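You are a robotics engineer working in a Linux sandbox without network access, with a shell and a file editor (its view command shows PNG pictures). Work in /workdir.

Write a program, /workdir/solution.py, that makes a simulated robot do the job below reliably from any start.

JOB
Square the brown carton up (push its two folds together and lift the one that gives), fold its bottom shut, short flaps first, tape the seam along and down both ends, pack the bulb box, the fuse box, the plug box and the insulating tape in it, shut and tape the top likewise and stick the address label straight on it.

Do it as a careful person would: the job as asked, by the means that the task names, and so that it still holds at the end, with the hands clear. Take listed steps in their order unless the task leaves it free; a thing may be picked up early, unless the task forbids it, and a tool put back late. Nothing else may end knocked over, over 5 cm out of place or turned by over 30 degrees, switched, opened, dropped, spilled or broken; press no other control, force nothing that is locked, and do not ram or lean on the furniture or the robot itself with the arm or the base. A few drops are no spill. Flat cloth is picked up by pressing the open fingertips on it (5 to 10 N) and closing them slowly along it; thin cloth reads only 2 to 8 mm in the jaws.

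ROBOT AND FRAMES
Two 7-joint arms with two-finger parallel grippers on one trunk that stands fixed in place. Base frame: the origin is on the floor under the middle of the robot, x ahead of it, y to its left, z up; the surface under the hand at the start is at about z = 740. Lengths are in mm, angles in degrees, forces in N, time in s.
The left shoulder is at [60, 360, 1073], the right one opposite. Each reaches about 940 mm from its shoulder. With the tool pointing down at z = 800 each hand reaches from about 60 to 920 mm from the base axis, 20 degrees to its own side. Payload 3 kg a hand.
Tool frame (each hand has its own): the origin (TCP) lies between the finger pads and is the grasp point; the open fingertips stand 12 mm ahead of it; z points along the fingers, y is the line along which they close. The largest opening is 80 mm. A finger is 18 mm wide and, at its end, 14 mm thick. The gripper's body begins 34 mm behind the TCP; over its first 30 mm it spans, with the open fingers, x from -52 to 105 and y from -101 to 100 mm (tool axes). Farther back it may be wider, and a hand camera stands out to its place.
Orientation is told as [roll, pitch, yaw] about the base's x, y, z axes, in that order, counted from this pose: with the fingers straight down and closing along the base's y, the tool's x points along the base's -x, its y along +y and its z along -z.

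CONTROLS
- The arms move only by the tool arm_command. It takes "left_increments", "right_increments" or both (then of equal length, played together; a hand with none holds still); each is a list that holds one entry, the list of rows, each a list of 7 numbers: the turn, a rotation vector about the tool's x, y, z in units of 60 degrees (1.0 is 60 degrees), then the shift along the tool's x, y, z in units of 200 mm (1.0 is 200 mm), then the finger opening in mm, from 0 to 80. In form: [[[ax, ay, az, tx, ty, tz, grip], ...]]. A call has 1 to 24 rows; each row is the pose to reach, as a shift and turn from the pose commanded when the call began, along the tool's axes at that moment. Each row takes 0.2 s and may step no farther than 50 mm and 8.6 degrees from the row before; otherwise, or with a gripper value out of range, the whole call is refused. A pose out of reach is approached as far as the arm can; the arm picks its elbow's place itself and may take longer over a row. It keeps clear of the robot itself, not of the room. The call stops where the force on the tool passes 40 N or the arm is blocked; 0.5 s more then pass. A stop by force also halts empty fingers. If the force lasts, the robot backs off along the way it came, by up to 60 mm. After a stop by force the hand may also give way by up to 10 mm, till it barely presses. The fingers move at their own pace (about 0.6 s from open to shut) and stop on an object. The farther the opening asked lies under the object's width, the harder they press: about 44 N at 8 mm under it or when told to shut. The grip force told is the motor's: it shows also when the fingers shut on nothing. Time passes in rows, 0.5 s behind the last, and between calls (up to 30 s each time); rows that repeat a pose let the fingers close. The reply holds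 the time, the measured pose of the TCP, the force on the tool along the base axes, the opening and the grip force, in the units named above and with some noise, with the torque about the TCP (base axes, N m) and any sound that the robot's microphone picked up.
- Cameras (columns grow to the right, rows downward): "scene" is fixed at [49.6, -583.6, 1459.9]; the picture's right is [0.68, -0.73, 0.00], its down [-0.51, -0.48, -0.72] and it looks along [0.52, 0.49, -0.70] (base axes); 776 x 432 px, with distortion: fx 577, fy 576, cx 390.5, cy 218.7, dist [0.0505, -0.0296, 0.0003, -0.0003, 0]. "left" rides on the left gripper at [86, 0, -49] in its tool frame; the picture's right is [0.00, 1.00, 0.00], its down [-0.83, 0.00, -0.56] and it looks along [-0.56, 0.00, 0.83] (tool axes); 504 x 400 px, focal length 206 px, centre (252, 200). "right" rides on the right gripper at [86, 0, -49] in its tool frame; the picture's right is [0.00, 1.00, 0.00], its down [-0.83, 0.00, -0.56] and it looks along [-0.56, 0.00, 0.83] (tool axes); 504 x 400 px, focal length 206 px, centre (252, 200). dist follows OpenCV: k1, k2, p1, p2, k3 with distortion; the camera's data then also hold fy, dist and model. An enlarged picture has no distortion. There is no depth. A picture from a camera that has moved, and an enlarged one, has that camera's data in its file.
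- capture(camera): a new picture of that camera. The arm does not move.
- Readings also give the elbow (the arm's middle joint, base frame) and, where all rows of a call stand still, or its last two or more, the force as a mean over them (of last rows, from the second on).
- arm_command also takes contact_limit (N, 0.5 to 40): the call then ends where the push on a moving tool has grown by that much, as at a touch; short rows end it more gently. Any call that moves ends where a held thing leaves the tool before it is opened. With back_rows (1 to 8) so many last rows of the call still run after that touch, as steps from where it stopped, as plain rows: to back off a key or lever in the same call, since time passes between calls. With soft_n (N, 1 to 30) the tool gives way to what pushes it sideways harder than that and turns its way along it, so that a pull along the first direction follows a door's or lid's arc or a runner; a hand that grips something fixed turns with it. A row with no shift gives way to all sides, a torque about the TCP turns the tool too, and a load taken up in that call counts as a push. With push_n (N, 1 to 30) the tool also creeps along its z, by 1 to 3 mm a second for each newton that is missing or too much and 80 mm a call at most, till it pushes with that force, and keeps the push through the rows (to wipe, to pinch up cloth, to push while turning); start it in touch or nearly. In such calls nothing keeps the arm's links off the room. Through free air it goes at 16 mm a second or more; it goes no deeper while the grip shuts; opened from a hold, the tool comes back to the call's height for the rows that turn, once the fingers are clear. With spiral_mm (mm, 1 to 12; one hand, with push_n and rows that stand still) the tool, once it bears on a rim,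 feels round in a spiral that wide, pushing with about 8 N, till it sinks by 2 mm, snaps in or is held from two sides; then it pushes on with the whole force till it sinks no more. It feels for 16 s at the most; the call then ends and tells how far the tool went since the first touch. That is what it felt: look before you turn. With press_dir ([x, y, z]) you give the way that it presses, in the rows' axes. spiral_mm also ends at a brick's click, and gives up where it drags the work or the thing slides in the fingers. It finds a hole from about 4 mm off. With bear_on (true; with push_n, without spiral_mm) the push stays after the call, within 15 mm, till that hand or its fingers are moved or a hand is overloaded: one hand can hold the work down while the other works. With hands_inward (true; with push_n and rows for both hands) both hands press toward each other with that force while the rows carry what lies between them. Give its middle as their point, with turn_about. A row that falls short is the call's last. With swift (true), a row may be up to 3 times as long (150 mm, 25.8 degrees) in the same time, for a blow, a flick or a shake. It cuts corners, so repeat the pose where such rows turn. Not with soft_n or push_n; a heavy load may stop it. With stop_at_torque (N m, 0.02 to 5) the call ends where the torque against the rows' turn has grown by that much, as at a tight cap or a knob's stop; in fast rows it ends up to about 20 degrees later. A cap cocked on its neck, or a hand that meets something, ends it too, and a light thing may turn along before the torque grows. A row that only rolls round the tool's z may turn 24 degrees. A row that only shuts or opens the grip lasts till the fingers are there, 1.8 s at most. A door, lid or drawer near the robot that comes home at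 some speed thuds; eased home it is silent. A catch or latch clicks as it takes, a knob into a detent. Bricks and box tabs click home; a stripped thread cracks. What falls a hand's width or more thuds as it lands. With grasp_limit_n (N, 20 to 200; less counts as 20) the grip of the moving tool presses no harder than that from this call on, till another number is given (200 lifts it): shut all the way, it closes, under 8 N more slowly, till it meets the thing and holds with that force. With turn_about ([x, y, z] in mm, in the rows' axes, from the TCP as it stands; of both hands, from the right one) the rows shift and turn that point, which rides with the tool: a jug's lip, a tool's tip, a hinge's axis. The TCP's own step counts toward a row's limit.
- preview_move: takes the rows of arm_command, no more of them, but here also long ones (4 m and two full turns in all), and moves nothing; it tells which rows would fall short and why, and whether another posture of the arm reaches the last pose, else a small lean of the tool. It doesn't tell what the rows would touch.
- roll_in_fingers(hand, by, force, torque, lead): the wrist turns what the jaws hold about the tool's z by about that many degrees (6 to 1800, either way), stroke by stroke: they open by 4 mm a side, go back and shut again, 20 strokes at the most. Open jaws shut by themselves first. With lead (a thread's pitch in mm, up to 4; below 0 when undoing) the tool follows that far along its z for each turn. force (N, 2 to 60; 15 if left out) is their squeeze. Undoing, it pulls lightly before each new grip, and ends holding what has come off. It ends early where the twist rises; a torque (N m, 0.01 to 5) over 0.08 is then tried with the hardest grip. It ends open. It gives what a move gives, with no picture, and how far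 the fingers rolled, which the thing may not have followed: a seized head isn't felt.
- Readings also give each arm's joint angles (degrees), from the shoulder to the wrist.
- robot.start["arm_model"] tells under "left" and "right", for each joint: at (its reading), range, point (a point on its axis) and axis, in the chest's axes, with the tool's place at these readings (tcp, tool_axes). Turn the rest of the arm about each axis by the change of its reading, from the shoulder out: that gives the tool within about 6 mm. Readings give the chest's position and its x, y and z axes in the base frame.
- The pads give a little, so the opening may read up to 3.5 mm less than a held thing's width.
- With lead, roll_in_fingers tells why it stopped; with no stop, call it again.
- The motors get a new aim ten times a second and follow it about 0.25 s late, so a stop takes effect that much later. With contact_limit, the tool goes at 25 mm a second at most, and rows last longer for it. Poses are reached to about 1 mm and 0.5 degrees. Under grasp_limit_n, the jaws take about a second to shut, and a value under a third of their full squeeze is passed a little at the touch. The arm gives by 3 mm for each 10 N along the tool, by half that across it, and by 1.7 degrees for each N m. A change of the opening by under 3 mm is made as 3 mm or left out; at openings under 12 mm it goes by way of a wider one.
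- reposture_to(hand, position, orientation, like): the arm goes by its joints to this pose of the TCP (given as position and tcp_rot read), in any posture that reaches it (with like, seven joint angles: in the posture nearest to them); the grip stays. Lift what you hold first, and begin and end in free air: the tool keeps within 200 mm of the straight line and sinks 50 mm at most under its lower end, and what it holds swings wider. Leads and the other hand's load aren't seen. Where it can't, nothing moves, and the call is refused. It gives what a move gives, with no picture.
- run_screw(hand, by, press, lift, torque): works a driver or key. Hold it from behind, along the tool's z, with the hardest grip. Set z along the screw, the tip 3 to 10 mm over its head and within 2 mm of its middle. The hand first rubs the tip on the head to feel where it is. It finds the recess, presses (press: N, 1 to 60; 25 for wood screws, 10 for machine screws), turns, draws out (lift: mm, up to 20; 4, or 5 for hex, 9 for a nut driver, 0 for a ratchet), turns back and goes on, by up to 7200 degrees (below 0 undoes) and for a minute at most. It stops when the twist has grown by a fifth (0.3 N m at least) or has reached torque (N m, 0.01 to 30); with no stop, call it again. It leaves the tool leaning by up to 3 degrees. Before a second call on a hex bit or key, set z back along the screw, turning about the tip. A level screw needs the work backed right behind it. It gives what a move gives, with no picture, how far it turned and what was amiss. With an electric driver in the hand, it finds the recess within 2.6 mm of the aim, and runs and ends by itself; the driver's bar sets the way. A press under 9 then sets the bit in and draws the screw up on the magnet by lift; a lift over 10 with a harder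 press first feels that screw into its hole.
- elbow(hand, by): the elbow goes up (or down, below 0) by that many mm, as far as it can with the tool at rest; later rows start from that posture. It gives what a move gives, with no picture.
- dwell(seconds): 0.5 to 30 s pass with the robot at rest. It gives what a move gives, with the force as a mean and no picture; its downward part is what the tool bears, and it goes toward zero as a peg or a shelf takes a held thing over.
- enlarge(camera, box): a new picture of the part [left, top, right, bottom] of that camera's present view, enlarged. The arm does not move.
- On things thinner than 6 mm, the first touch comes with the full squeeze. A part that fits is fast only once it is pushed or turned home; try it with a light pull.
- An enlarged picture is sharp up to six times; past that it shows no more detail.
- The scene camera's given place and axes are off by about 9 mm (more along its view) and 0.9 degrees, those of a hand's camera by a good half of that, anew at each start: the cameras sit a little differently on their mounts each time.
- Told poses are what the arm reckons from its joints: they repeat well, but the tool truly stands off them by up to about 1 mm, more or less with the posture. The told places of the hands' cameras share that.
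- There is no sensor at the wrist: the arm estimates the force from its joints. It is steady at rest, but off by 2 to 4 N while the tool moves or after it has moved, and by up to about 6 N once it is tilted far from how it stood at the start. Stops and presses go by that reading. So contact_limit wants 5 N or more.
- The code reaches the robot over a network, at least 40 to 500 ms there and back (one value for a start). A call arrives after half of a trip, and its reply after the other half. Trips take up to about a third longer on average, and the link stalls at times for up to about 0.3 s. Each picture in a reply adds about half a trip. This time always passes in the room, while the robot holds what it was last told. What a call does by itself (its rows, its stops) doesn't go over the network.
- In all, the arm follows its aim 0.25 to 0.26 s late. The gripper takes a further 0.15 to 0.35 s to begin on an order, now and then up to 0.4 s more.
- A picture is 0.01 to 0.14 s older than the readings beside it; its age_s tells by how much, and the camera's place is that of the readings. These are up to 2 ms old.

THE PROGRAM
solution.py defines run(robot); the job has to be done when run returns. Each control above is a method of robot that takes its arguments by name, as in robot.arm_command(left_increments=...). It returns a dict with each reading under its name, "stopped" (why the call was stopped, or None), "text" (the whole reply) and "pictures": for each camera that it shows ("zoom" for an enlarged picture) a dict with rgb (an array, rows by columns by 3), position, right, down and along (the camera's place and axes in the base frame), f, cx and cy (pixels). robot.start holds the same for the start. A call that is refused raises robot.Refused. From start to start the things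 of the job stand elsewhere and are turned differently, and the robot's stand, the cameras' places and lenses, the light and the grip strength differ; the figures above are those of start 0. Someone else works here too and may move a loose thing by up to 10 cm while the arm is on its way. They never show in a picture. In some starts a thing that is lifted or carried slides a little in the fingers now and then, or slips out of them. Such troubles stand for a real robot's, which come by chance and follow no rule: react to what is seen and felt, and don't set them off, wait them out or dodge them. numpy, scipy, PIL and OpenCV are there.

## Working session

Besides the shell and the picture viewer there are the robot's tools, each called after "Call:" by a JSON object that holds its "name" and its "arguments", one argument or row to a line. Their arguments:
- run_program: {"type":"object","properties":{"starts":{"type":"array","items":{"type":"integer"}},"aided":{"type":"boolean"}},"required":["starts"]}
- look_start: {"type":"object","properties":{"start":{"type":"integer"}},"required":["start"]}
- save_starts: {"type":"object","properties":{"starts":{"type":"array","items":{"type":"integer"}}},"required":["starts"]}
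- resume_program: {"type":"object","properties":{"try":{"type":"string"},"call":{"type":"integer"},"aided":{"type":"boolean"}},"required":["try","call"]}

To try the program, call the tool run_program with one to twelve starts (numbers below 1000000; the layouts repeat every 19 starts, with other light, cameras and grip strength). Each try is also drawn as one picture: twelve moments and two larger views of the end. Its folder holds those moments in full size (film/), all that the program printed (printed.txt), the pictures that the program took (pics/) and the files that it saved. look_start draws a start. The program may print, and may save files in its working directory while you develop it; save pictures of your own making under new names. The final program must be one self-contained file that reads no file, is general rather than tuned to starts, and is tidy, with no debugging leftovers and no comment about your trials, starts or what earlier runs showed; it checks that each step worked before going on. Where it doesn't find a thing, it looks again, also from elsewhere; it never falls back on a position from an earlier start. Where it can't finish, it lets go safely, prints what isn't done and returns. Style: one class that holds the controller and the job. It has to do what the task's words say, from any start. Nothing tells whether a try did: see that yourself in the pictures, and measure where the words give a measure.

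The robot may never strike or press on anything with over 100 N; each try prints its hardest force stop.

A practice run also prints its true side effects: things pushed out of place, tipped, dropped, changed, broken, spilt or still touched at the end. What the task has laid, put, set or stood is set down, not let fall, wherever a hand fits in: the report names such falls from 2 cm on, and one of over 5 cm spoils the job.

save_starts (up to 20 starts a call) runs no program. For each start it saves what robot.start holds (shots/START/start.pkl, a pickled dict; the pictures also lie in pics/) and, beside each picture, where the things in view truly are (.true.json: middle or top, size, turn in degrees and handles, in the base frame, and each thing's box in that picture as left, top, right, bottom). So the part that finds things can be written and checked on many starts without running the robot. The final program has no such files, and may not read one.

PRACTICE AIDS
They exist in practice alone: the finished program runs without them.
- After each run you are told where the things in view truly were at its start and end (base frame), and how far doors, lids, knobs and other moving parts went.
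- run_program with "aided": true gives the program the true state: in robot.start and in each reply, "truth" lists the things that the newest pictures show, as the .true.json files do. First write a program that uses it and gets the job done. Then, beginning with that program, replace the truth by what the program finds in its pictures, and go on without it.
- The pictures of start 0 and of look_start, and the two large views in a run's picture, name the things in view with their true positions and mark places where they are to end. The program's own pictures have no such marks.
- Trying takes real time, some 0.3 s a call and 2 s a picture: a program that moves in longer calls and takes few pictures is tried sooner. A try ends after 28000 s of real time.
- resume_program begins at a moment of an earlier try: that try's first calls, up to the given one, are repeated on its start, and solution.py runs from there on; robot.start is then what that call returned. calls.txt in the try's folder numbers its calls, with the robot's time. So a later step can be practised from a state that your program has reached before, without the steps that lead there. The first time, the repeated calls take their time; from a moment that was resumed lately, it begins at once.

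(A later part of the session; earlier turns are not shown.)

```bash
cd /workdir; cat src/c_vision.py src/c2_find.py
```

```text
    # ------------------------------------------------------------------ seeing

    @staticmethod
    def view_from(hand, picture, opening):
        """A picture with what the search needs: smoothed pixels, chroma and the hand's own fingers."""
        rgb = cv2.GaussianBlur(picture['rgb'].astype(np.float32), (0, 0), 0.8)
        logs = np.log(cv2.GaussianBlur(rgb, (0, 0), 0.8) + 4)
        eye = vec(*picture['position'])
        axes = np.column_stack([picture['right'], picture['down'], picture['along']])
        tool = axes @ CAMERA_AXES.T
        fingers = [solid((0, k * (opening / 2 + 14), -14), (13, 18, 29)) for k in (-1, 1)]
        fingers.append(solid((0, 0, -60), (26, 110, 30)))
        return {'hand': hand, 'rgb': rgb, 'chroma': logs[..., [0, 2]] - logs[..., [1]], 'likeness': {},
                'position': eye, 'axes': axes, 'f': picture['f'], 'centre': vec(picture['cx'], picture['cy']) - 0.5,
                'fingers': moved(fingers, eye - tool @ CAMERA_AT, tool)}

    def camera(self, view, mounts=None):
        """The camera's place and axes, corrected for how it sits on its mount."""
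        mount = (mounts or self.mounts)[view['hand']]
        return (view['position'] + view['axes'] @ mount[:3],
                view['axes'] @ Rotation.from_rotvec(np.radians(mount[3:])).as_matrix())

    def project(self, view, points, mounts=None):
        eye, axes = self.camera(view, mounts)
        local = (points - eye) @ axes
        depth = local[..., 2:]
        return view['centre'] + view['f'] * local[..., :2] / np.where(depth > 20, depth, 1e-3)

    @staticmethod
    def sample(image, pixels, outside=0.0):
        flat = np.clip(pixels, -1e4, 1e4).reshape(-1, pixels.shape[-2], 2).astype(np.float32)
        parts = [cv2.remap(image, flat[i:i + 30000], None, cv2.INTER_LINEAR, borderValue=(outside,) * 3)
                 for i in range(0, len(flat), 30000)]
        return np.concatenate(parts).reshape(pixels.shape[:-1] + image.shape[2:])

    def likeness(self, view, colour):
        """How much each pixel looks like the colour, from 0 to 1; nan where the fingers hide it."""
        if colour not in view['likeness']:
            red, blue, red_spread, blue_spread = COLOURS[colour]
            off = ((view['chroma'] - (red, blue)) / (red_spread, blue_spread)) ** 2
            like = np.exp(-0.25 * off.sum(-1) ** 2 / 2).astype(np.float32)
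            if colour == 'white':
                level = view['rgb'].mean(-1)
                like *= np.clip(level / np.percentile(level, 97) * 3 - 1, 0, 1)
            for finger in view['fingers'][:2]:
                hull = cv2.convexHull(np.clip(self.project(view, corners_of([finger])), -1e4, 1e4).astype(np.int32))
                cv2.fillConvexPoly(like, hull, float('nan'))
            view['likeness'][colour] = like
        return view['likeness'][colour]

    def colour_score(self, views, spots, places):
        """For each place, how well the spots (colour, weight, points of a shape) match the views."""
        places = np.asarray(places, float)
        c, s = cos(places[:, 2:]), sin(places[:, 2:])
        score = np.zeros(len(places))
        for colour, weight, points in spots:
            x, y, z = points.T
            world = np.stack([places[:, :1] + c * x - s * y, places[:, 1:2] + s * x + c * y, TABLE + z + 0 * c], -1)
            seen = np.concatenate([self.sample(self.likeness(view, colour), self.project(view, world), np.nan)
                                   for view in views], 1)
            score += weight * np.nansum(seen, 1) / (np.isfinite(seen).sum(1) + 0.15 * len(points))
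        return score

    @staticmethod
    def spots_of(shape):
        """Points on a shape that show its colours and, for a plain shape, points around it that must not."""
        rng, spots = np.random.default_rng(0), []
        colours = sorted({s[3] for s in shape if s[3]})
        for colour in colours:
            parts = [s for s in shape if s[3] == colour]
            points = []
            for centre, axes, half, _, sides in parts:
                local = rng.uniform(-1, 1, (max(60 // len(parts), 10), 3))
                if half.min() > 5:
                    local[:, :2] *= 0.85 / np.linalg.norm(local[:, :2], np.inf if sides == 4 else 2, 1, True)
                    local[:, 2] = 1
                else:
                    local = np.sign(local) * np.abs(local) ** 0.4 * (0.93 if sides == 4 else 0.65)
                points.append(centre + local * half @ axes.T)
            spots.append((colour, 1 / len(colours), np.vstack(points)))
        if len(shape) < 5:
            centre, axes, half, colour, sides = shape[0]
            ring = np.array([heading(turn) for turn in range(0, 360, 12)])
            ring /= np.linalg.norm(ring, np.inf if sides == 4 else 2, 1, True)
            order = [1, 2, 0] if half.argmin() == 0 else [0, 1, 2]
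            spots.append((colour, -0.6, centre + ring * (half[order] + 14) @ axes[:, order].T))
        return spots

    def search(self, views, shape, middle, reach, turn, step, others=(), count=3):
        """The few best places of a shape by its colours, within reach and turn of a place."""
        spots = self.spots_of(shape)
        radius = max(np.linalg.norm(points[:, :2], axis=1).max() for _, _, points in spots)
        steps = vec(step, step, min(np.degrees(step / radius), 30))

        def grid(centre, spans, pitch):
            lines = [c + p * np.arange(-(span // p), span // p + 1) for c, span, p in zip(centre, spans, pitch)]
            return np.array(list(itertools.product(*lines)))

        places = grid(middle, (*np.broadcast_to(reach, 2), turn), steps)
        places = places[gaps(np.column_stack([places[:, :2], np.full(len(places), TABLE + 25)]), others) > 8]
        few = [(colour, weight, points[::6]) for colour, weight, points in spots]
        rough = np.concatenate([self.colour_score(views, few, places[i:i + 20000]) for i in range(0, len(places), 20000)])
        places = places[rough.argsort()[-4000:]]
        scores = self.colour_score(views, spots, places)
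        found = []
        for _ in range(count):
            best = places[scores.argmax()]
            near = grid(best, steps * (1, 1, turn > 0), steps / 3.01)
            fine = self.colour_score(views, spots, near)
            found.append((fine.max(), near[fine.argmax()]))
            scores[(np.abs(places - best) < 2.5 * steps).all(1)] = -1
        return [(score, place) for score, place in found if score > 0.6 * max(s for s, _ in found)]

    def outline(self, view, solids, others, mounts=None):
        """Points on the visible outlines of the coloured solids: owner, own coordinates, image normal."""
        eye, camera_axes = self.camera(view, mounts)
        owners, spots, tangents = [], [], []
        for index, (centre, axes, half, colour, sides) in enumerate(solids):
            if colour is None:
                continue
            seen_from = (eye - centre) @ axes / half
            corners, normals = prism(sides)
            front = normals @ seen_from[:2] > 1
            edges = [((*corners[i], -1), (*corners[i], 1)) for i in range(sides) if front[i] != front[i - 1]]
            edges += [((*corners[i], z), (*corners[(i + 1) % sides], z))
                      for z in (-1, 1) for i in range(sides) if front[i] != (z * seen_from[2] > 1)]
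            scale = view['f'] / max(np.linalg.norm(eye - centre), 100)
            for start, end in np.array(edges).reshape(-1, 2, 3):
                tangent = axes @ ((end - start) * half)
                length = np.linalg.norm(tangent)
                number = min(int(length * scale / 6 + 0.7), 40) if length > 5 else 0
                for share in (np.arange(number) + 0.5) / max(number, 1):
                    owners.append(index)
                    spots.append(start + share * (end - start))
                    tangents.append(tangent)
        owners, spots = np.array(owners, int), np.array(spots).reshape(-1, 3)
        points = self.on_solids(solids, owners, spots)
        outward = np.cross(points - eye, np.array(tangents).reshape(-1, 3))
        inward = np.array([solids[i][0] for i in owners]).reshape(-1, 3) - points
        outward *= -np.sign((outward * inward).sum(1, keepdims=True)) / np.linalg.norm(outward, axis=1, keepdims=True)
        distance = np.linalg.norm(points - eye, axis=1, keepdims=True)
        beside = points + outward * np.maximum(distance * 2.5 / view['f'], 2.5)
        free = ray_depths(eye, beside, solids).min(1) > 1 + 8 / distance[:, 0]
        free &= ray_depths(eye, points, list(others) + view['fingers']).min(1) > 1
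        free &= (ray_depths(eye, points, solids) > 1 - 2 / distance).all(1)
        pixels = self.project(view, points, mounts)
        free &= ((pixels > 4) & (pixels < vec(*view['rgb'].shape[1::-1]) - 5)).all(1)
        normals = (outward @ camera_axes)[free, :2]
        return owners[free], spots[free], normals / np.linalg.norm(normals, axis=1, keepdims=True)

    @staticmethod
    def on_solids(solids, owners, spots):
        centres, axes, halves = stacked(solids)
        return centres[owners] + np.einsum('nij,nj->ni', axes[owners], spots * halves[owners])

    def edge_peaks(self, view, pixels, normals, colours, reach):
        """Offsets along the normals, and strengths, of the picture's edges near outline points."""
        offsets = np.arange(-reach - 2, reach + 3.0)
        line = pixels[:, None] + normals[:, None] * offsets[:, None]
        across = (normals @ ((0, 1), (-1, 0)))[:, None]
        profile = sum(self.sample(view['rgb'], line + k * across, np.nan) for k in (-2, 0, 2)) / 3
        slope = np.nan_to_num(np.linalg.norm(profile[:, 2:] - profile[:, :-2], axis=-1))
        before, here, after = slope[:, :-2], slope[:, 1:-1], slope[:, 2:]
        peak = (here > before) & (here >= after)
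        where = offsets[2:-2] + 0.5 * (before - after) / np.where(peak, before - 2 * here + after, -1) * peak
        contrast = (here / (np.nan_to_num(profile[:, 2:-2].mean(-1)) + 25)) ** 2
        inside = np.zeros(here.shape)
        for colour in set(colours):
            mine = colours == colour
            inside[mine] = self.sample(self.likeness(view, colour), line[mine, 2:-2] - 4 * normals[mine, None])
        return where, peak * contrast / (contrast + 0.012) * (0.3 + 0.7 * np.nan_to_num(inside))

    def fit(self, views, build, start, spread, others=(), reaches=(12, 6, 3)):
        """Adjusts the parameters of build(parameters) -> (solids, mounts) until its outlines lie on edges.
        Returns them, and for each solid how many outline points are visible and how many lie on an edge."""
        start, spread = np.array(start, float), np.array(spread, float)
        now = start.copy()
        for reach in reaches:
            solids, mounts = build(now)
            nudged = [build(now + 0.05 * step) for step in np.eye(len(now))]
            rows = []
            for view in views:
                owners, spots, normals = self.outline(view, solids, others, mounts)
                if len(owners):
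                    pixels = self.project(view, self.on_solids(solids, owners, spots), mounts)
                    shifts = [self.project(view, self.on_solids(s, owners, spots), m) - pixels for s, m in nudged]
                    colours = np.array([solids[i][3] for i in owners])
                    rows.append((owners, np.einsum('kni,ni->nk', np.array(shifts) / 0.05, normals),
                                 *self.edge_peaks(view, pixels, normals, colours, reach)))
            if not rows:
                return now, np.zeros(len(solids)), np.zeros(len(solids))
            owners, slopes, where, strength = (np.concatenate(part) for part in zip(*rows))
            change = np.zeros(len(now))
            for width in np.geomspace(reach / 2, reach / 4, 8):
                miss = where - (slopes @ change)[:, None]
                pull = strength * np.exp(-0.5 * (miss / width) ** 2)
                pull /= pull.sum(1, keepdims=True) + 0.15
                weight = 0.25 / width ** 2
                normal = weight * slopes.T @ (slopes * pull.sum(1, keepdims=True)) + np.diag(spread ** -2)
                change = np.linalg.solve(normal, weight * slopes.T @ (pull * where).sum(1)
                                         + (start - now) / spread ** 2)
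            now += change
        on_edge = (np.minimum(strength / 0.25, 1) * (np.abs(where - (slopes @ change)[:, None]) < 1.5)).max(1)
        return now, np.bincount(owners, minlength=len(solids)), np.bincount(owners, on_edge, len(solids))

    def locate(self, views, shape, middle, reach, turn, step, others=()):
        """The place of a rigid shape, or None if the views don't show it."""
        best = (0.0, None)
        for _, place in self.search(views, shape, middle, reach, turn, step, others, 5):
            place, seen, good = self.fit(views, lambda p: (placed(shape, p), None), place,
                                         (step, step, 15 if turn else 1e-3), others)
            colour = self.colour_score(views, self.spots_of(shape), [place])[0]
            support = good.sum() / (seen.sum() + 5)
            if colour > 0.2 and support > 0.3 and colour * support > best[0]:
                best = (colour * support, place)
        self.quality = best[0]
        return best[1]

    # ------------------------------------------------------------------ finding things

    @staticmethod
    def camera_pose(target, distance, azimuth, elevation, roll=0):
        along = heading(azimuth) * cos(elevation) - UP * sin(elevation)
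        axes = axes_from(along, np.cross(along, heading(azimuth + 90))) @ yawed(roll) @ CAMERA_AXES.T
        return touching(vec(*target) - distance * along, axes, CAMERA_AT, 80)

    def face(self, target, distances, azimuths, elevations, hands=HANDS, **still):
        """Brings a camera to bear on a point, in the easiest of the ways given.  Gives its hand."""
        options = []
        for hand, distance, elevation, roll in itertools.product(hands, distances, elevations, (0, 90, -90, 180)):
            legs = [{hand: [self.camera_pose(target * UP, distance, 0, elevation, roll)]}]
            places = [(*target[:2], azimuth) for azimuth in azimuths]
            options += [(cost + 0.005 * abs(roll), hand, at_place(legs, place))
                        for cost, place in zip(self.rate(legs, places, but=())[0], places)]
        options = [(cost + self.cost_of([dict(legs[0], **still)]), hand, legs)
                   for cost, hand, legs in sorted(options, key=lambda option: option[0])[:8]]
        _, hand, legs = min(options, key=lambda option: option[0])
        self.perform([dict(legs[0], **still)])
        return hand

    def look(self, hand, solids=None, margin=45):
        """A view from where the hand is: all of it, or enlarged to the solids and a margin round them."""
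        if solids is None:
            return self.view_from(hand, self.robot.capture(camera=hand)['pictures'][hand], self.opening(hand))
        position, axes = self.pose(hand)
        lens = self.lens[hand]
        centre = vec(lens['cx'], lens['cy'])
        local = (corners_of(solids) - position - axes @ CAMERA_AT) @ axes @ CAMERA_AXES
        around = np.vstack([local + (margin, margin, 0), local - (margin, margin, 0)])
        pixels = np.clip(centre + lens['f'] * around[:, :2] / np.maximum(around[:, 2:], 30), 0, 2 * centre)
        half = centre * np.clip((np.ptp(pixels, axis=0) / (2 * centre)).max(), 0.2, 0.99)
        middle = np.clip((pixels.min(0) + pixels.max(0)) / 2, half + 0.5, 2 * centre - half - 0.5)
        reply = self.robot.enlarge(camera=hand, box=[*(middle - half).tolist(), *(middle + half).tolist()])
        return self.view_from(hand, reply['pictures']['zoom'], self.opening(hand))

    def shape_of(self, name):
        if name == 'carton':
            return carton_shape(self.stance, self.skew, self.flaps)
        if name in GOODS:
            return goods_shape(name, self.sizes[name])
        return {'tape gun': gun_shape, 'label': label_shape, 'leaflet': leaflet_shape}[name]()

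    def note(self, name, place):
        """Records where a thing is, and what the arms have to keep clear of there."""
        shape = self.shape_of(name)
        if name == 'carton':
            low, high = corners_of(shape).min(0), corners_of(shape).max(0)
            shape = [solid((low + high) / 2, (high - low) / 2)]
        elif name == 'leaflet':
            shape += [solid((260, 610, 160), (300, 400, 160)), solid((290, -610, 45), (300, 400, 45)),
                      solid((330, 0, 400), (100, 1000, 400))]
        self.places[name] = vec(*place)
        self.things[name] = placed(shape, place)

    def survey(self):
        """Looks the desk over with both hands, finds the things and how the cameras sit on their mounts."""
        self.things = {'unknown': [solid((600, 0, 820), (400, 900, 80)), solid((950, 0, 900), (280, 900, 150))]}
        self.play([{hand: [(self.aim[hand][0] + vec(-100, 0, 70), FINGERS_DOWN, 80)] for hand in HANDS}])
        tour = [('right', (480, -270, 740), 470, 0, 85), ('right', (520, -520, 760), 420, 10, 85),
                ('right', (650, -270, 780), 460, 55, 56), ('right', (700, -270, 800), 470, 0, 50),
                ('right', (650, -270, 780), 460, -55, 56), ('left', (450, 20, 740), 470, 0, 85),
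                ('left', (620, -50, 780), 460, 35, 56), ('left', (700, -120, 800), 470, -30, 50),
                ('left', (580, -130, 780), 460, -90, 56)]
        spare = [('left', (520, 220, 740), 470, 0, 80), ('right', (560, -100, 740), 470, 30, 75),
                 ('right', (420, -450, 740), 470, -20, 80)]
        views = []
        for stops in (tour, spare):
            for hand, target, *way in stops:
                self.perform([{hand: [self.camera_pose(target, *way)]}])
                views += [self.look(hand), self.look(hand, [solid(target, ORIGIN)], 0.48 * way[0])]
            missing = self.find_things(views)
            if not missing:
                break
        else:
            raise RuntimeError('cannot find the ' + ' or the '.join(missing))
        del self.things['unknown']
        for hand, name in (('right', 'tape gun'), ('left', 'bulb box')):
            target = (self.places[name] + self.places['carton']) / 2 * (1, 1, 0) + TABLE * UP
            self.perform([{hand: [self.camera_pose(target, 240, 0, 75)]}])
            views.append(self.look(hand))
        self.calibrate(views, list(self.places))
        self.desk = self.desk_edge(views[0])

    def find_things(self, views):
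        """Finds the things roughly, sets the cameras right by them, and finds them again.  Gives what is missing."""
        areas = {'leaflet': ((780, -200, 0), (250, 300), 25, 25), 'tape gun': ((500, -350, 0), (280, 400), 180, 12),
                 'carton': ((500, -150, -90), (280, 400), 90, 25), 'label': ((600, 50, 0), (300, 400), 90, 16)}
        areas.update({name: ((520, 50, 0), (320, 430), 0 if 'tape' in name else 90, 13) for name in GOODS})
        wide = views[::2]
        steep = [view for view in wide if view['axes'][2, 2] < -0.95]
        known = []
        for name, area in areas.items():
            found = self.search(wide if name == 'leaflet' else steep, self.shape_of(name), *area, known, 8)
            self.note(name, max(found, key=lambda hit: hit[0])[1])
            known += placed(self.shape_of(name), self.places[name]) * (name != 'carton')
        self.calibrate(views, ['carton', 'tape gun', 'label', 'bulb box', 'fuse box', 'insulating tape'])
        missing = []
        for name, (_, _, turn, step) in areas.items():
            others = [part for other in areas if other != name
                      for part in placed(self.shape_of(other), self.places[other])]
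            reach = {'leaflet': (50, 200), 'tape gun': 200}.get(name, 2 * step)
            place = self.locate(views, self.shape_of(name), self.places[name], reach,
                                15 if name in ('leaflet', 'carton', 'label') else turn, step, others)
            if place is None:
                missing.append(name)
            else:
                self.note(name, place)
        if 'carton' not in missing:
            self.note('carton', self.short_wall_left(steep, self.places['carton']))
        return missing

    def calibrate(self, views, names):
        """Fits the cameras' mounts and the places of the named things to the views, all together."""
        shapes = [self.shape_of(name) for name in names]

        def build(values):
            solids = [part for shape, place in zip(shapes, values[12:].reshape(-1, 3)) for part in placed(shape, place)]
            return solids, {'left': values[:6], 'right': values[6:12]}

        start = np.concatenate([self.mounts[hand] for hand in HANDS] + [self.places[name] for name in names])
        values = self.fit(views, build, start, [4, 4, 7, 0.4, 0.4, 0.4] * 2 + [15, 15, 8] * len(names),
                          reaches=(16, 12, 8, 5, 3, 3))[0]
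        self.mounts = build(values)[1]
        for name, place in zip(names, values[12:].reshape(-1, 3)):
            self.note(name, place)

    def short_wall_left(self, views, place):
        """The flat carton's place, turned so that its dark slits lie where the shape has them."""
        def darkness(yaw):
            lines = [solid((x, y, 10), ORIGIN) for x in np.arange(-47, -26.0) for y in (-110, -90, -70, 70, 90, 110)]
            points = next(stacked(placed(lines, (*place[:2], yaw))))
            levels = np.array([self.sample(view['rgb'], self.project(view, points)[None])[0].sum(1) for view in views])
            levels = levels.reshape(len(views), -1, 6)
            return np.mean(1 - (levels.min(1) + 1) / (np.median(levels, 1) + 1))

        return vec(*place[:2], wrap(max((place[2], place[2] + 180), key=darkness)))

    def desk_edge(self, view):
        """How far ahead of the robot the desk begins."""
        xs = np.arange(180, 600.0, 3)
        ys = np.linspace(self.places['tape gun'][1], self.places['label'][1], 40)
        points = np.array([[(x, y, TABLE) for x in xs] for y in ys])
        wood = np.nan_to_num(self.sample(self.likeness(view, 'wood'), self.project(view, points))) > 0.3
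        runs = cv2.erode(wood.astype(np.uint8), np.ones((1, 5), np.uint8), anchor=(0, 0))
        return np.percentile(xs[runs.argmax(1)][runs.any(1)], 35)

    def find_near(self, hand, name):
        """Looks for a loose thing from where the hand is.  Gives how far it lies from where it was noted."""
        shape, before = self.shape_of(name), self.places[name]
        others = self.obstacles(name)
        turn = {'insulating tape': 0, 'plug box': 90}.get(name, 20)
        place = self.locate([self.look(hand, placed(shape, before), 30)], shape, before, 14, turn, 7, others)
        if place is None:
            return None
        self.note(name, place)
        return np.linalg.norm((place - before) * (1, 1, 0.7))

    def find_again(self, name):
        """Looks for a loose thing that is not where it was, from above and then from round about."""
        shape, before = self.shape_of(name), self.places[name]
        hand = 'right' if before[1] < -50 else 'left'
        views = []
        for azimuth, elevation, reach in ((0, 85, 130), (-50 * SIDE[hand], 65, 250), (40 * SIDE[hand], 65, 400)):
            self.perform([{hand: [self.camera_pose((*before[:2], TABLE), 420, azimuth, elevation)]}])
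            views += [self.look(hand), self.look(hand, placed(shape, before), 110)]
            place = self.locate(views, shape, before, reach, 0 if name == 'insulating tape' else 180,
                                12 if name in GOODS else 20, self.obstacles(name))
            if place is not None:
                return self.note(name, place)
        raise RuntimeError('cannot find the ' + name)

    def see_carton(self, stance=None, place=None, skew=None, flaps=None):
        """Looks at the carton from both sides and measures it, starting from what is expected."""
        self.expect(stance, place, skew, flaps)
        x, y, _ = self.places['carton']
        target = UP * (self.things['carton'][0][0][2] + 10)
        distance, elevation = (440, 62) if self.skew > 60 else (400, 55)
        legs = [{'left': [self.camera_pose(target, distance, -62, elevation)],
                 'right': [self.camera_pose(target, distance, 58, elevation)]}]
        places = [(x, y, turn) for turn in (0, -15, 15, -30, 30)]
        costs = self.rate(legs, places, but=())[0] + (0, 1, 1, 2, 2)
        for index in costs.argsort()[:3]:
            self.perform(at_place(legs, places[index]))
            for reach, turn in ((30, 10), (140, 45)):
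                shape = placed(self.shape_of('carton'), self.places['carton'])
                if self.measure_carton([self.look(hand, shape, reach + 10) for hand in HANDS], reach, turn):
                    return
        raise RuntimeError('cannot find the carton')

    def expect(self, stance=None, place=None, skew=None, flaps=None):
        self.stance = stance or self.stance
        self.skew = self.skew if skew is None else skew
        self.flaps = self.flaps if flaps is None else vec(*flaps)
        self.note('carton', self.places['carton'] if place is None else place)

    def measure_carton(self, views, reach, turn):
        """Fits the carton's place, its skew and its upper flaps to the views."""
        def build(values):
            return placed(carton_shape(self.stance, values[3], values[4:]), values[:3]), None

        others = self.obstacles('carton')
        flat = self.skew > 80
        spread = (15, 15, 8, 0.01 if flat else 4, *[0.01 if flat else 10] * 4)
        best = (0.0, None)
        for _, place in self.search(views, self.shape_of('carton'), self.places['carton'], reach, turn, 12):
            values, seen, good = self.fit(views, build, [*place, self.skew, *self.flaps], spread, others,
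                                          (14, 9, 5, 3))
            best = max(best, (good.sum() / (seen.sum() + 20), values), key=lambda hit: hit[0])
        self.quality = best[0]
        if best[0] < 0.55:
            return False
        self.expect(None, best[1][:3], best[1][3], best[1][4:])
        return True
```

```bash
cd /workdir; sed -n 1,330p src/d_job.py
```

```text
    # ------------------------------------------------------------------ where to work

    def frame_of(self, across):
        """The carton's place, with the yaw of the way ahead: along its length, or across it."""
        x, y, yaw = self.places['carton']
        return vec(x, y, wrap(yaw + 90 * across, 180))

    def station(self, outline, depth, works, arriving=None, gap=(25, 4)):
        """The best place for the carton.  There its outline is clear of other things, it has so much depth of
        desk on the robot's side, and the arms can do the works: legs laid out round the origin, or functions
        that rate places.  The function arriving rates the way to one place."""
        here = self.places['carton']
        xs = np.arange(self.desk + depth - 10, self.places['leaflet'][0] - 80, 15)
        ys = self.places['leaflet'][1] + np.arange(-240, 241, 24)
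        places = np.array([*itertools.product(xs, ys, (-10, 0, 10, 20, 30)), self.frame_of(True), self.frame_of(False)])
        points = np.array([outline @ yawed(place[2]).T for place in places]) + places[:, None] * (1, 1, 0)
        costs = (penalty(gaps(points + (TABLE + 12) * UP, self.obstacles('carton')).min(1), *gap)
                 + penalty(places[:, 0] - self.desk - depth, 15, -15) + NO_GO * (np.abs(places[:, 2]) > 50)
                 + 0.01 * np.linalg.norm(places[:, :2] - here[:2], axis=1) + 0.02 * np.abs(places[:, 2]))
        for work in works:
            fit = costs < min(NO_GO, costs.min() + 40)
            costs[~fit] += NO_GO
            if fit.any():
                costs[fit] += work(places[fit]) if callable(work) else self.rate(work, places[fit])[0]
        least, best = NO_GO, None
        for index in costs.argsort()[:60]:
            if costs[index] > least - 4:
                break
            cost = costs[index] + (arriving(places[index]) if arriving else 0)
            if cost < least:
                least, best = cost, places[index]
        self.cost = least
        if best is None:
            raise RuntimeError('no room on the desk')
        return best

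    def cost_of(self, legs, but=('carton',)):
        return self.rate(legs, [ORIGIN], 40, but=but)[0][0]

    @staticmethod
    def circle(radius):
        return np.array([radius * heading(turn) for turn in range(0, 360, 15)] + [ORIGIN])

    @staticmethod
    def rectangle(ahead, aside):
        shares = np.linspace(-1, 1, 11)
        return np.array([(ahead * a, aside * b, 0) for a in shares for b in shares])

    # ------------------------------------------------------------------ squaring

    @staticmethod
    def fold_pose(hand, opened, lift, lean, force, slide):
        """The fingers' sides on one fold of the lying carton.  Its walls are opened by an angle, its long
        lower wall is lifted by another, and the corner that it stands on has slid so far to the right."""
        corner = vec(0, -35 - slide, TABLE + 3.2)
        folds = {'left': corner + 2 * HALF_LENGTH * vec(0, cos(lift), sin(lift)),
                 'right': corner + 2 * HALF_WIDTH * vec(0, -cos(opened - lift), sin(opened - lift))}
        axes = leaning(hand, lean[hand == 'right']) @ yawed(90 * SIDE[hand])
        squeeze = SIDE[hand] * unit(folds['right'] - folds['left']) * force / 2.75
        spot = vec(-8.7 - 3.3 * min(1, 1.3 * sin(min(opened, 90))), 0, 9.5 if hand == 'left' else 5)
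        return touching(folds[hand] + squeeze, axes, spot, 40)

    def squaring(self):
        """Push the two folds together and lift the one that gives, past square, for the card springs back."""
        def over(hand, height):
            return shifted(self.fold_pose(hand, 2, 0, (0, 0), -14, 0), height * UP)

        def away(hand, aside, height):
            return shifted(self.fold_pose(hand, 90, 11, (38, 0), -4, 145), vec(0, SIDE[hand] * aside, height))

        def arc(rows, step, wait=0):
            return both(self.fold_pose, rows, step=step, turn=4, wait=wait)

        return [both(over, [(140,), (16,)], step=25), both(over, [(0,)], step=4, hold=1),
                both(self.fold_pose, [(2, 0, (0, 0), 31, 0)], step=3),
                arc([(4, 0, (0, 0), 31, 0), (7, 0, (0, 0), 28, 0), (10, 0, (0, 0), 22, 0), (15, 1, (0, 0), 14, 0),
                     (20, 2, (0, 0), 8, 0)], 4),
                arc([(30, 5, (3, 0), 5, 10), (50, 12, (10, 0), 2, 40), (70, 22, (18, 0), 2, 70),
                     (90, 32, (26, 0), 1, 100), (110, 38, (35, 0), 1, 120), (120, 40, (40, 0), 1, 130),
                     (133, 47, (47, 7), 1, 130)], 8, 20),
                arc([(120, 40, (40, 0), 1, 130), (100, 28, (40, 0), 0, 140), (90, 20, (38, 0), 0, 145)], 8),
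                arc([(90, 11, (38, 0), 0, 145)], 5),
                both(away, [(0, 0), (16, 3)], step=4), both(away, [(30, 60), (45, 170)], step=20)]

    def dragging(self, start, end):
        """Slide the flat carton under the fingertips of both hands."""
        across = heading(90 - (start[2] + end[2]) / 2)
        flat = placed(self.shape_of('carton'), (0, 0, -90))

        def press(hand, place, height, apart, nearer):
            spot = np.clip(SIDE[hand] * apart * across + nearer * np.cross(UP, across), (-100, -160, 0), (100, 160, 0))
            spot += TABLE * UP
            top = 50 - 50 * ray_depths(spot + 50 * UP, spot + vec(20, 0, 0) * [[-1], [0], [1]], flat).min()
            return touching(place * (1, 1, 0) + yawed(place[2]) @ spot + (top + height) * UP,
                            yawed(-90 * SIDE[hand]) @ FINGERS_DOWN @ about(LEFT, 4), vec(0, 0, 12.5), 12)

        def legs(*spread):
            return [both(press, [(start, 130, *spread), (start, 15, *spread)]),
                    both(press, [(start, -3.5, *spread)], step=4, hold=1),
                    both(press, [(place, -3.5, *spread) for place in np.linspace(start, end, 7)], step=12),
                    both(press, [(end, 15, *spread)], step=6), both(press, [(end, 130, *spread)])]

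        return min((legs(apart, nearer) for apart in (140, 115) for nearer in (0, 55)), key=self.cost_of)

    def room_to_slide(self, starts, ends):
        """The flat carton's least gap from other things and from the desk's edge, on straight ways."""
        places = np.linspace(*np.broadcast_arrays(starts, ends), 10)
        x, y, _ = self.rectangle(126, 187).T
        c, s = cos(places[..., 2:]), sin(places[..., 2:])
        points = np.stack([places[..., :1] + c * x - s * y, places[..., 1:2] + s * x + c * y, TABLE + 6 + 0 * c * x], -1)
        return np.minimum(gaps(points, self.obstacles('carton')).min(-1), places[..., 0] - self.desk - 50).min(0)

    def next_slide(self, here, goal):
        """Where to slide the flat carton first on a free way to the goal; None if there is no such way."""
        needed = min(self.room_to_slide(here, here) - 2, 6)
        if self.room_to_slide(here, goal) < needed:
            vias = (here + goal) / 2 + np.random.default_rng(3).normal(size=(400, 3)) * (45, 60, 25)
            vias = vias[self.room_to_slide(here, vias) > needed]
            rooms = self.room_to_slide(vias, goal)
            if not (rooms > needed).any():
                return None
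            goal = vias[(np.minimum(rooms, 20) - 0.02 * np.abs(vias - goal).sum(1) - NO_GO * (rooms < needed)).argmax()]
        return here + (goal - here) / np.ceil(abs(goal[2] - here[2]) / 50 + 1e-6)

    def square_up(self):
        works = [self.squaring(), at_place(self.standing_up(ORIGIN, ORIGIN)[:2], (0, -70, 0))]
        for _ in range(8):
            here = vec(*self.places['carton'][:2], wrap(self.places['carton'][2] + 90))

            def sliding(place):
                if np.abs(place - here).max() < 1:
                    return 0
                end = self.next_slide(here, place)
                return NO_GO if end is None else 8 + 5 * (np.abs(end - place).max() > 1)

            goal = self.station(self.rectangle(126, 187), 85, works, sliding, (8, -8))
            if np.abs(goal - here).max() < 1:
                break
            end = self.next_slide(here, goal)
            self.perform(self.dragging(here, end))
            self.see_carton(place=end - (0, 0, 90))
        else:
            raise RuntimeError('the flat carton does not slide')
        self.perform(at_place(self.squaring(), here))
        self.see_carton('lying', here + yawed(here[2]) @ vec(0, -70, 0) - (0, 0, 90), 0)
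        if abs(self.skew) > 12:
            raise RuntimeError('the carton did not stay square')

    # ------------------------------------------------------------------ turning the carton

    @staticmethod
    def pad_pose(hand, place, level, half, lean, tilt, offset):
        """The edge of the outer finger's pad on a side wall; the offset from the middle tilts with the hand."""
        turn = yawed(place[2]) @ about(LEFT, tilt)
        point = vec(place[0], place[1], level) + turn @ (offset + SIDE[hand] * half * LEFT)
        return touching(point, turn @ leaning(hand, lean), vec(0, SIDE[hand] * 40, 12), 80)

    def standing_up(self, start, end):
        """Take the lying carton by its end walls and stand it on its far flaps."""
        low, high = MIDDLE_LEVEL['lying'], MIDDLE_LEVEL['inverted']
        grip = HALF_LENGTH - 0.5

        def pads(hand, place, level, half, tilt):
            return self.pad_pose(hand, place, level, half, 40, tilt, about(LEFT, 15) @ UP * 47)

        swing = [(start + share * (end - start), TABLE + (low - TABLE) * cos(90 * share)
                  + (high - TABLE) * sin(90 * share) + (22 if share < 1 else 10), grip, 90 * share - 15)
                 for share in np.linspace(0, 1, 10)]
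        return [both(pads, [(start, low + 100, 130, -15), (start, low, 130, -15)]),
                both(pads, [(start, low, grip, -15)], step=4, hold=2), both(pads, swing, step=20, turn=5),
                both(pads, [(end, high, grip, 75)], step=4, hold=1), both(pads, [(end, high, 126, 75)], step=5),
                both(pads, [(end, high + 150, 135, 75), (end, high + 170, 145, 55)])]

    def stand_up(self):
        start = self.frame_of(True)
        end = self.station(self.circle(140), 85, [self.short_folding('inverted'), self.standing_up(ORIGIN, ORIGIN)[3:]],
                           lambda place: self.cost_of(self.standing_up(start, place)))
        self.perform(self.standing_up(start, end))
        self.see_carton('inverted', end - (0, 0, 90), 0, (0, 0, 0, 0))

    def tipping(self, start, end, second):
        """Take the carton by its long walls and tip it a quarter turn toward the robot."""
        before, after = (MIDDLE_LEVEL[stance] for stance in (('inverted', 'on end'), ('on end', 'upright'))[second])
        contact, grip, lift, rise = (((0, 0, 34), 73.5, 10, 0), ((25, 0, 95.5), 70, 15, 45))[second]

        def pads(hand, place, level, half, tilt):
            return self.pad_pose(hand, place, level, half, 55, tilt, about(LEFT, -55) @ contact)

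        ahead = heading(end[2])
        swing = [(start + share * (end + 25 * second * ahead - start), TABLE + (before - TABLE) * cos(90 * share)
                  + (after - TABLE) * sin(90 * share) + lift + rise * share + 3.5 * second * share, grip, 55 - 90 * share)
                 for share in np.linspace(0, 1, 13)]
        return [both(pads, [(start, before + 90, 105, 55), (start, before, 97, 55)]),
                both(pads, [(start, before, grip, 55)], step=4, hold=2), both(pads, swing, step=20, turn=5),
                both(pads, [(end + 5 * second * ahead, after + 10 + 18 * second, grip, -35),
                            (end, after + 3.5 * second, grip, -35)], step=5, hold=1),
                both(pads, [(end, after + 3.5 * second, 94, -35)], step=5),
                both(pads, [(end - 25 * ahead, after + 35, 115, -35), (end + 20 * ahead, after + 130 + 60 * second, 145, -5)])]

    def turn_over(self):
        """Two quarter turns bring the taped bottom down."""
        start = self.frame_of(False)
        end = self.station(self.rectangle(150, 85), 70,
                           [self.tipping(ORIGIN, ORIGIN, 0)[3:], self.tipping(ORIGIN, ORIGIN, 1)[:3]],
                           lambda place: self.cost_of(self.tipping(start, place, 0)))
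        self.perform(self.tipping(start, end, 0))
        self.see_carton('on end', end + (0, 0, 180), 0, (0, 0, 0, 0))
        start = self.frame_of(False)
        end = self.station(self.circle(140), 110,
                           [self.tipping(ORIGIN, ORIGIN, 1)[3:], self.spreading(), self.packing_costs],
                           lambda place: self.cost_of(self.tipping(start, place, 1)))
        self.perform(self.tipping(start, end, 1))
        self.see_carton('upright', end, 0, (0, 0, 0, 0))

    def carrying(self, hand, side, flip, end):
        """Pinch one upright long flap and carry the carton along the desk to a place."""
        start = self.places['carton']
        spot = vec(0, side * (HALF_WIDTH + CARD / 2 - 55 * sin(self.flaps[1 + side])),
                   MIDDLE_LEVEL[self.stance] + LONG_WALL + 55)

        def pinch(share, height, opening):
            place = start + share * (end - start)
            return (vec(place[0], place[1], height) + yawed(place[2]) @ spot,
                    yawed(place[2] + flip) @ FINGERS_DOWN, opening)

        return [{hand: [pinch(0, 80, 40), pinch(0, 0, 40)], 'step': 20}, {hand: [pinch(0, 0, 0)], 'hold': 4},
                {hand: [pinch(share, 2, 0) for share in np.linspace(0, 1, 11)] + [pinch(1, 0, 0)], 'step': 12, 'turn': 4},
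                {hand: [pinch(1, 0, 40)], 'hold': 3}, {hand: [pinch(1, 80, 40)], 'step': 25}]

    def carry_to(self, frame, across):
        """Turns the carton and sets it at a station, with its length along the way ahead or across it."""
        yaw = self.places['carton'][2]
        turn = wrap(frame[2] + 90 * across - yaw, 180)
        ends = [vec(*frame[:2], yaw + change) for change in (turn, turn - 180 * np.sign(turn))]
        plans = [(self.carrying(hand, side, flip, end), end)
                 for hand, side, flip, end in itertools.product(HANDS, (-1, 1), (0, 180), ends) if abs(end[2] - yaw) < 135]
        legs, end = min(plans, key=lambda plan: self.rate(plan[0], [ORIGIN], 30)[0][0] + 0.02 * abs(plan[1][2] - yaw))
        self.perform(legs)
        self.see_carton(place=end)

    # ------------------------------------------------------------------ flaps

    @staticmethod
    def flap_pose(hand, stance, long, angle, radius, lean, gap=0, hook=False):
        """The inner fingertip on the flap at the hand's side: on its outside, or hooked behind it."""
        k = SIDE[hand]
        hinge = vec(0, k * ((HALF_WIDTH if long else HALF_LENGTH) + CARD / 2),
                    MIDDLE_LEVEL[stance] + (LONG_WALL if long else SHORT_WALL))
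        tip, outside = vec(0, -k * sin(angle), cos(angle)), vec(0, k * cos(angle), sin(angle))
        edge = 52 if angle + lean < 90 and not hook else 40
        return touching(hinge + radius * tip + outside * (CARD / 2 + gap) * (-1 if hook else 1),
                        leaning(hand, lean), vec(0, -k * edge, 12), 80)

    def short_folding(self, stance):
        """Both short flaps, pressed well past level and held there, so that they spring back to level."""
        def tips(hand, *row):
            return self.flap_pose(hand, stance, False, *row)

        return [both(tips, [(0, 140, 30, 25), (0, 50, 30, 18)], step=25),
                both(tips, [(angle, 50, 30 - angle / 6) for angle in range(0, 91, 10)], step=8),
                both(tips, [(angle, 48 - (angle - 90) * 0.15, 15) for angle in range(100, 151, 10)], step=12, wait=15),
                both(tips, [(angle, 45, 15) for angle in range(140, 64, -15)], step=12),
                both(tips, [(50, 50, 20), (10, 150, 30)], step=25)]

    def long_folding(self, stance):
        def tips(hand, *row):
            return self.flap_pose(hand, stance, True, *row)

        return [both(tips, [(0, 150, 42, 25), (0, 52, 42, 18)]),
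                both(tips, [(angle, 52 - angle / 9, 42) for angle in range(0, 91, 10)], step=8, wait=12),
                both(tips, [(75, 45, 42), (60, 48, 42), (45, 50, 42, 5), (20, 150, 42, 20)], step=15)]

    def spreading(self):
        """Bend the long flaps outward, to make room for the hand."""
        def hooks(hand, *row):
            return self.flap_pose(hand, 'upright', True, *row, hook=True)

        return [both(hooks, [(0, 150, 22, 12), (0, 56, 22, 12)], step=25),
                both(hooks, [(-angle, 56, 22 - angle / 8) for angle in range(10, 91, 10)], step=8, wait=12),
                both(hooks, [(-60, 56, 11), (-35, 56, 11, 5), (-15, 150, 11)], step=15)]

    def raising(self):
        """Bring the long flaps back upright."""
        def tips(hand, *row):
            return self.flap_pose(hand, 'upright', True, *row)

        return [both(tips, [(-35, 170, 35, 20), (-50, 100, 35, 20), (-50, 62, 35, 14)], step=20),
                both(tips, [(angle, 60, 35) for angle in (-40, -30, -20, -10, 0, 10, 17)], step=8, hold=10),
                both(tips, [(-10, 60, 35, 5), (-15, 150, 35, 10)], step=15)]

    def fold_shut(self):
        """Short flaps first, then the long ones, at the place where the seam will be taped."""
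        if self.stance == 'upright':
            self.carry_to(self.station(self.circle(140), 85, [self.short_folding('upright')]), True)
        for _ in range(3):
            self.perform(at_place(self.short_folding(self.stance), self.frame_of(True)))
            self.see_carton(flaps=(self.flaps[0], 90, self.flaps[2], 90))
            if min(self.flaps[1::2]) > 83:
                break
        else:
            raise RuntimeError('the short flaps do not stay down')
        self.hold_gun(GUN_SEAT)
        later = self.tipping(ORIGIN, ORIGIN, 0)[:2] if self.stance == 'inverted' else self.label_laying('left', 1)

        def rest(places):
            self.loads['right'] = NO_LOAD
            return self.rate(self.long_folding(self.stance), places)[0] + self.rate(later, places, 30)[0]

        self.carry_to(self.station(self.circle(140), 112, [self.taping(), rest]), False)
        self.perform(at_place(self.long_folding(self.stance), self.frame_of(False)))
        self.see_carton(flaps=(51, 90, 51, 90))
        if min(self.flaps[::2]) < 35:
            raise RuntimeError('the long flaps do not fold')

    # ------------------------------------------------------------------ taping

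    def taping(self):
        """One stroke of the gun: up the far end, along the seam and down the near end, then away till the
        tape parts.  The left hand holds the flaps down, first ahead of the roller and then behind it."""
        top = MIDDLE_LEVEL[self.stance] + LONG_WALL + CARD / 2

        def gun(x, z, tilt):
            along, aside = vec(-sin(tilt), 0, -cos(tilt)), vec(cos(tilt), 0, -sin(tilt))
            return self.wielding(touching(vec(x, 0, top + z), axes_from(np.cross(-along, aside), aside), ROLLER, 0))

        def pressed(x, z, normal, tilt, force):
            roller = vec(x, 0, z) + ROLLER_RADIUS * normal
            shaft = gun(0, 0, tilt)[1] @ about(LEFT, self.seat[2]) @ unit(ROLLER)
            give = force * (0.4 * (normal @ shaft) * shaft + 2.0 * (normal - (normal @ shaft) * shaft))
            return gun(*(roller - give)[::2], tilt)
```

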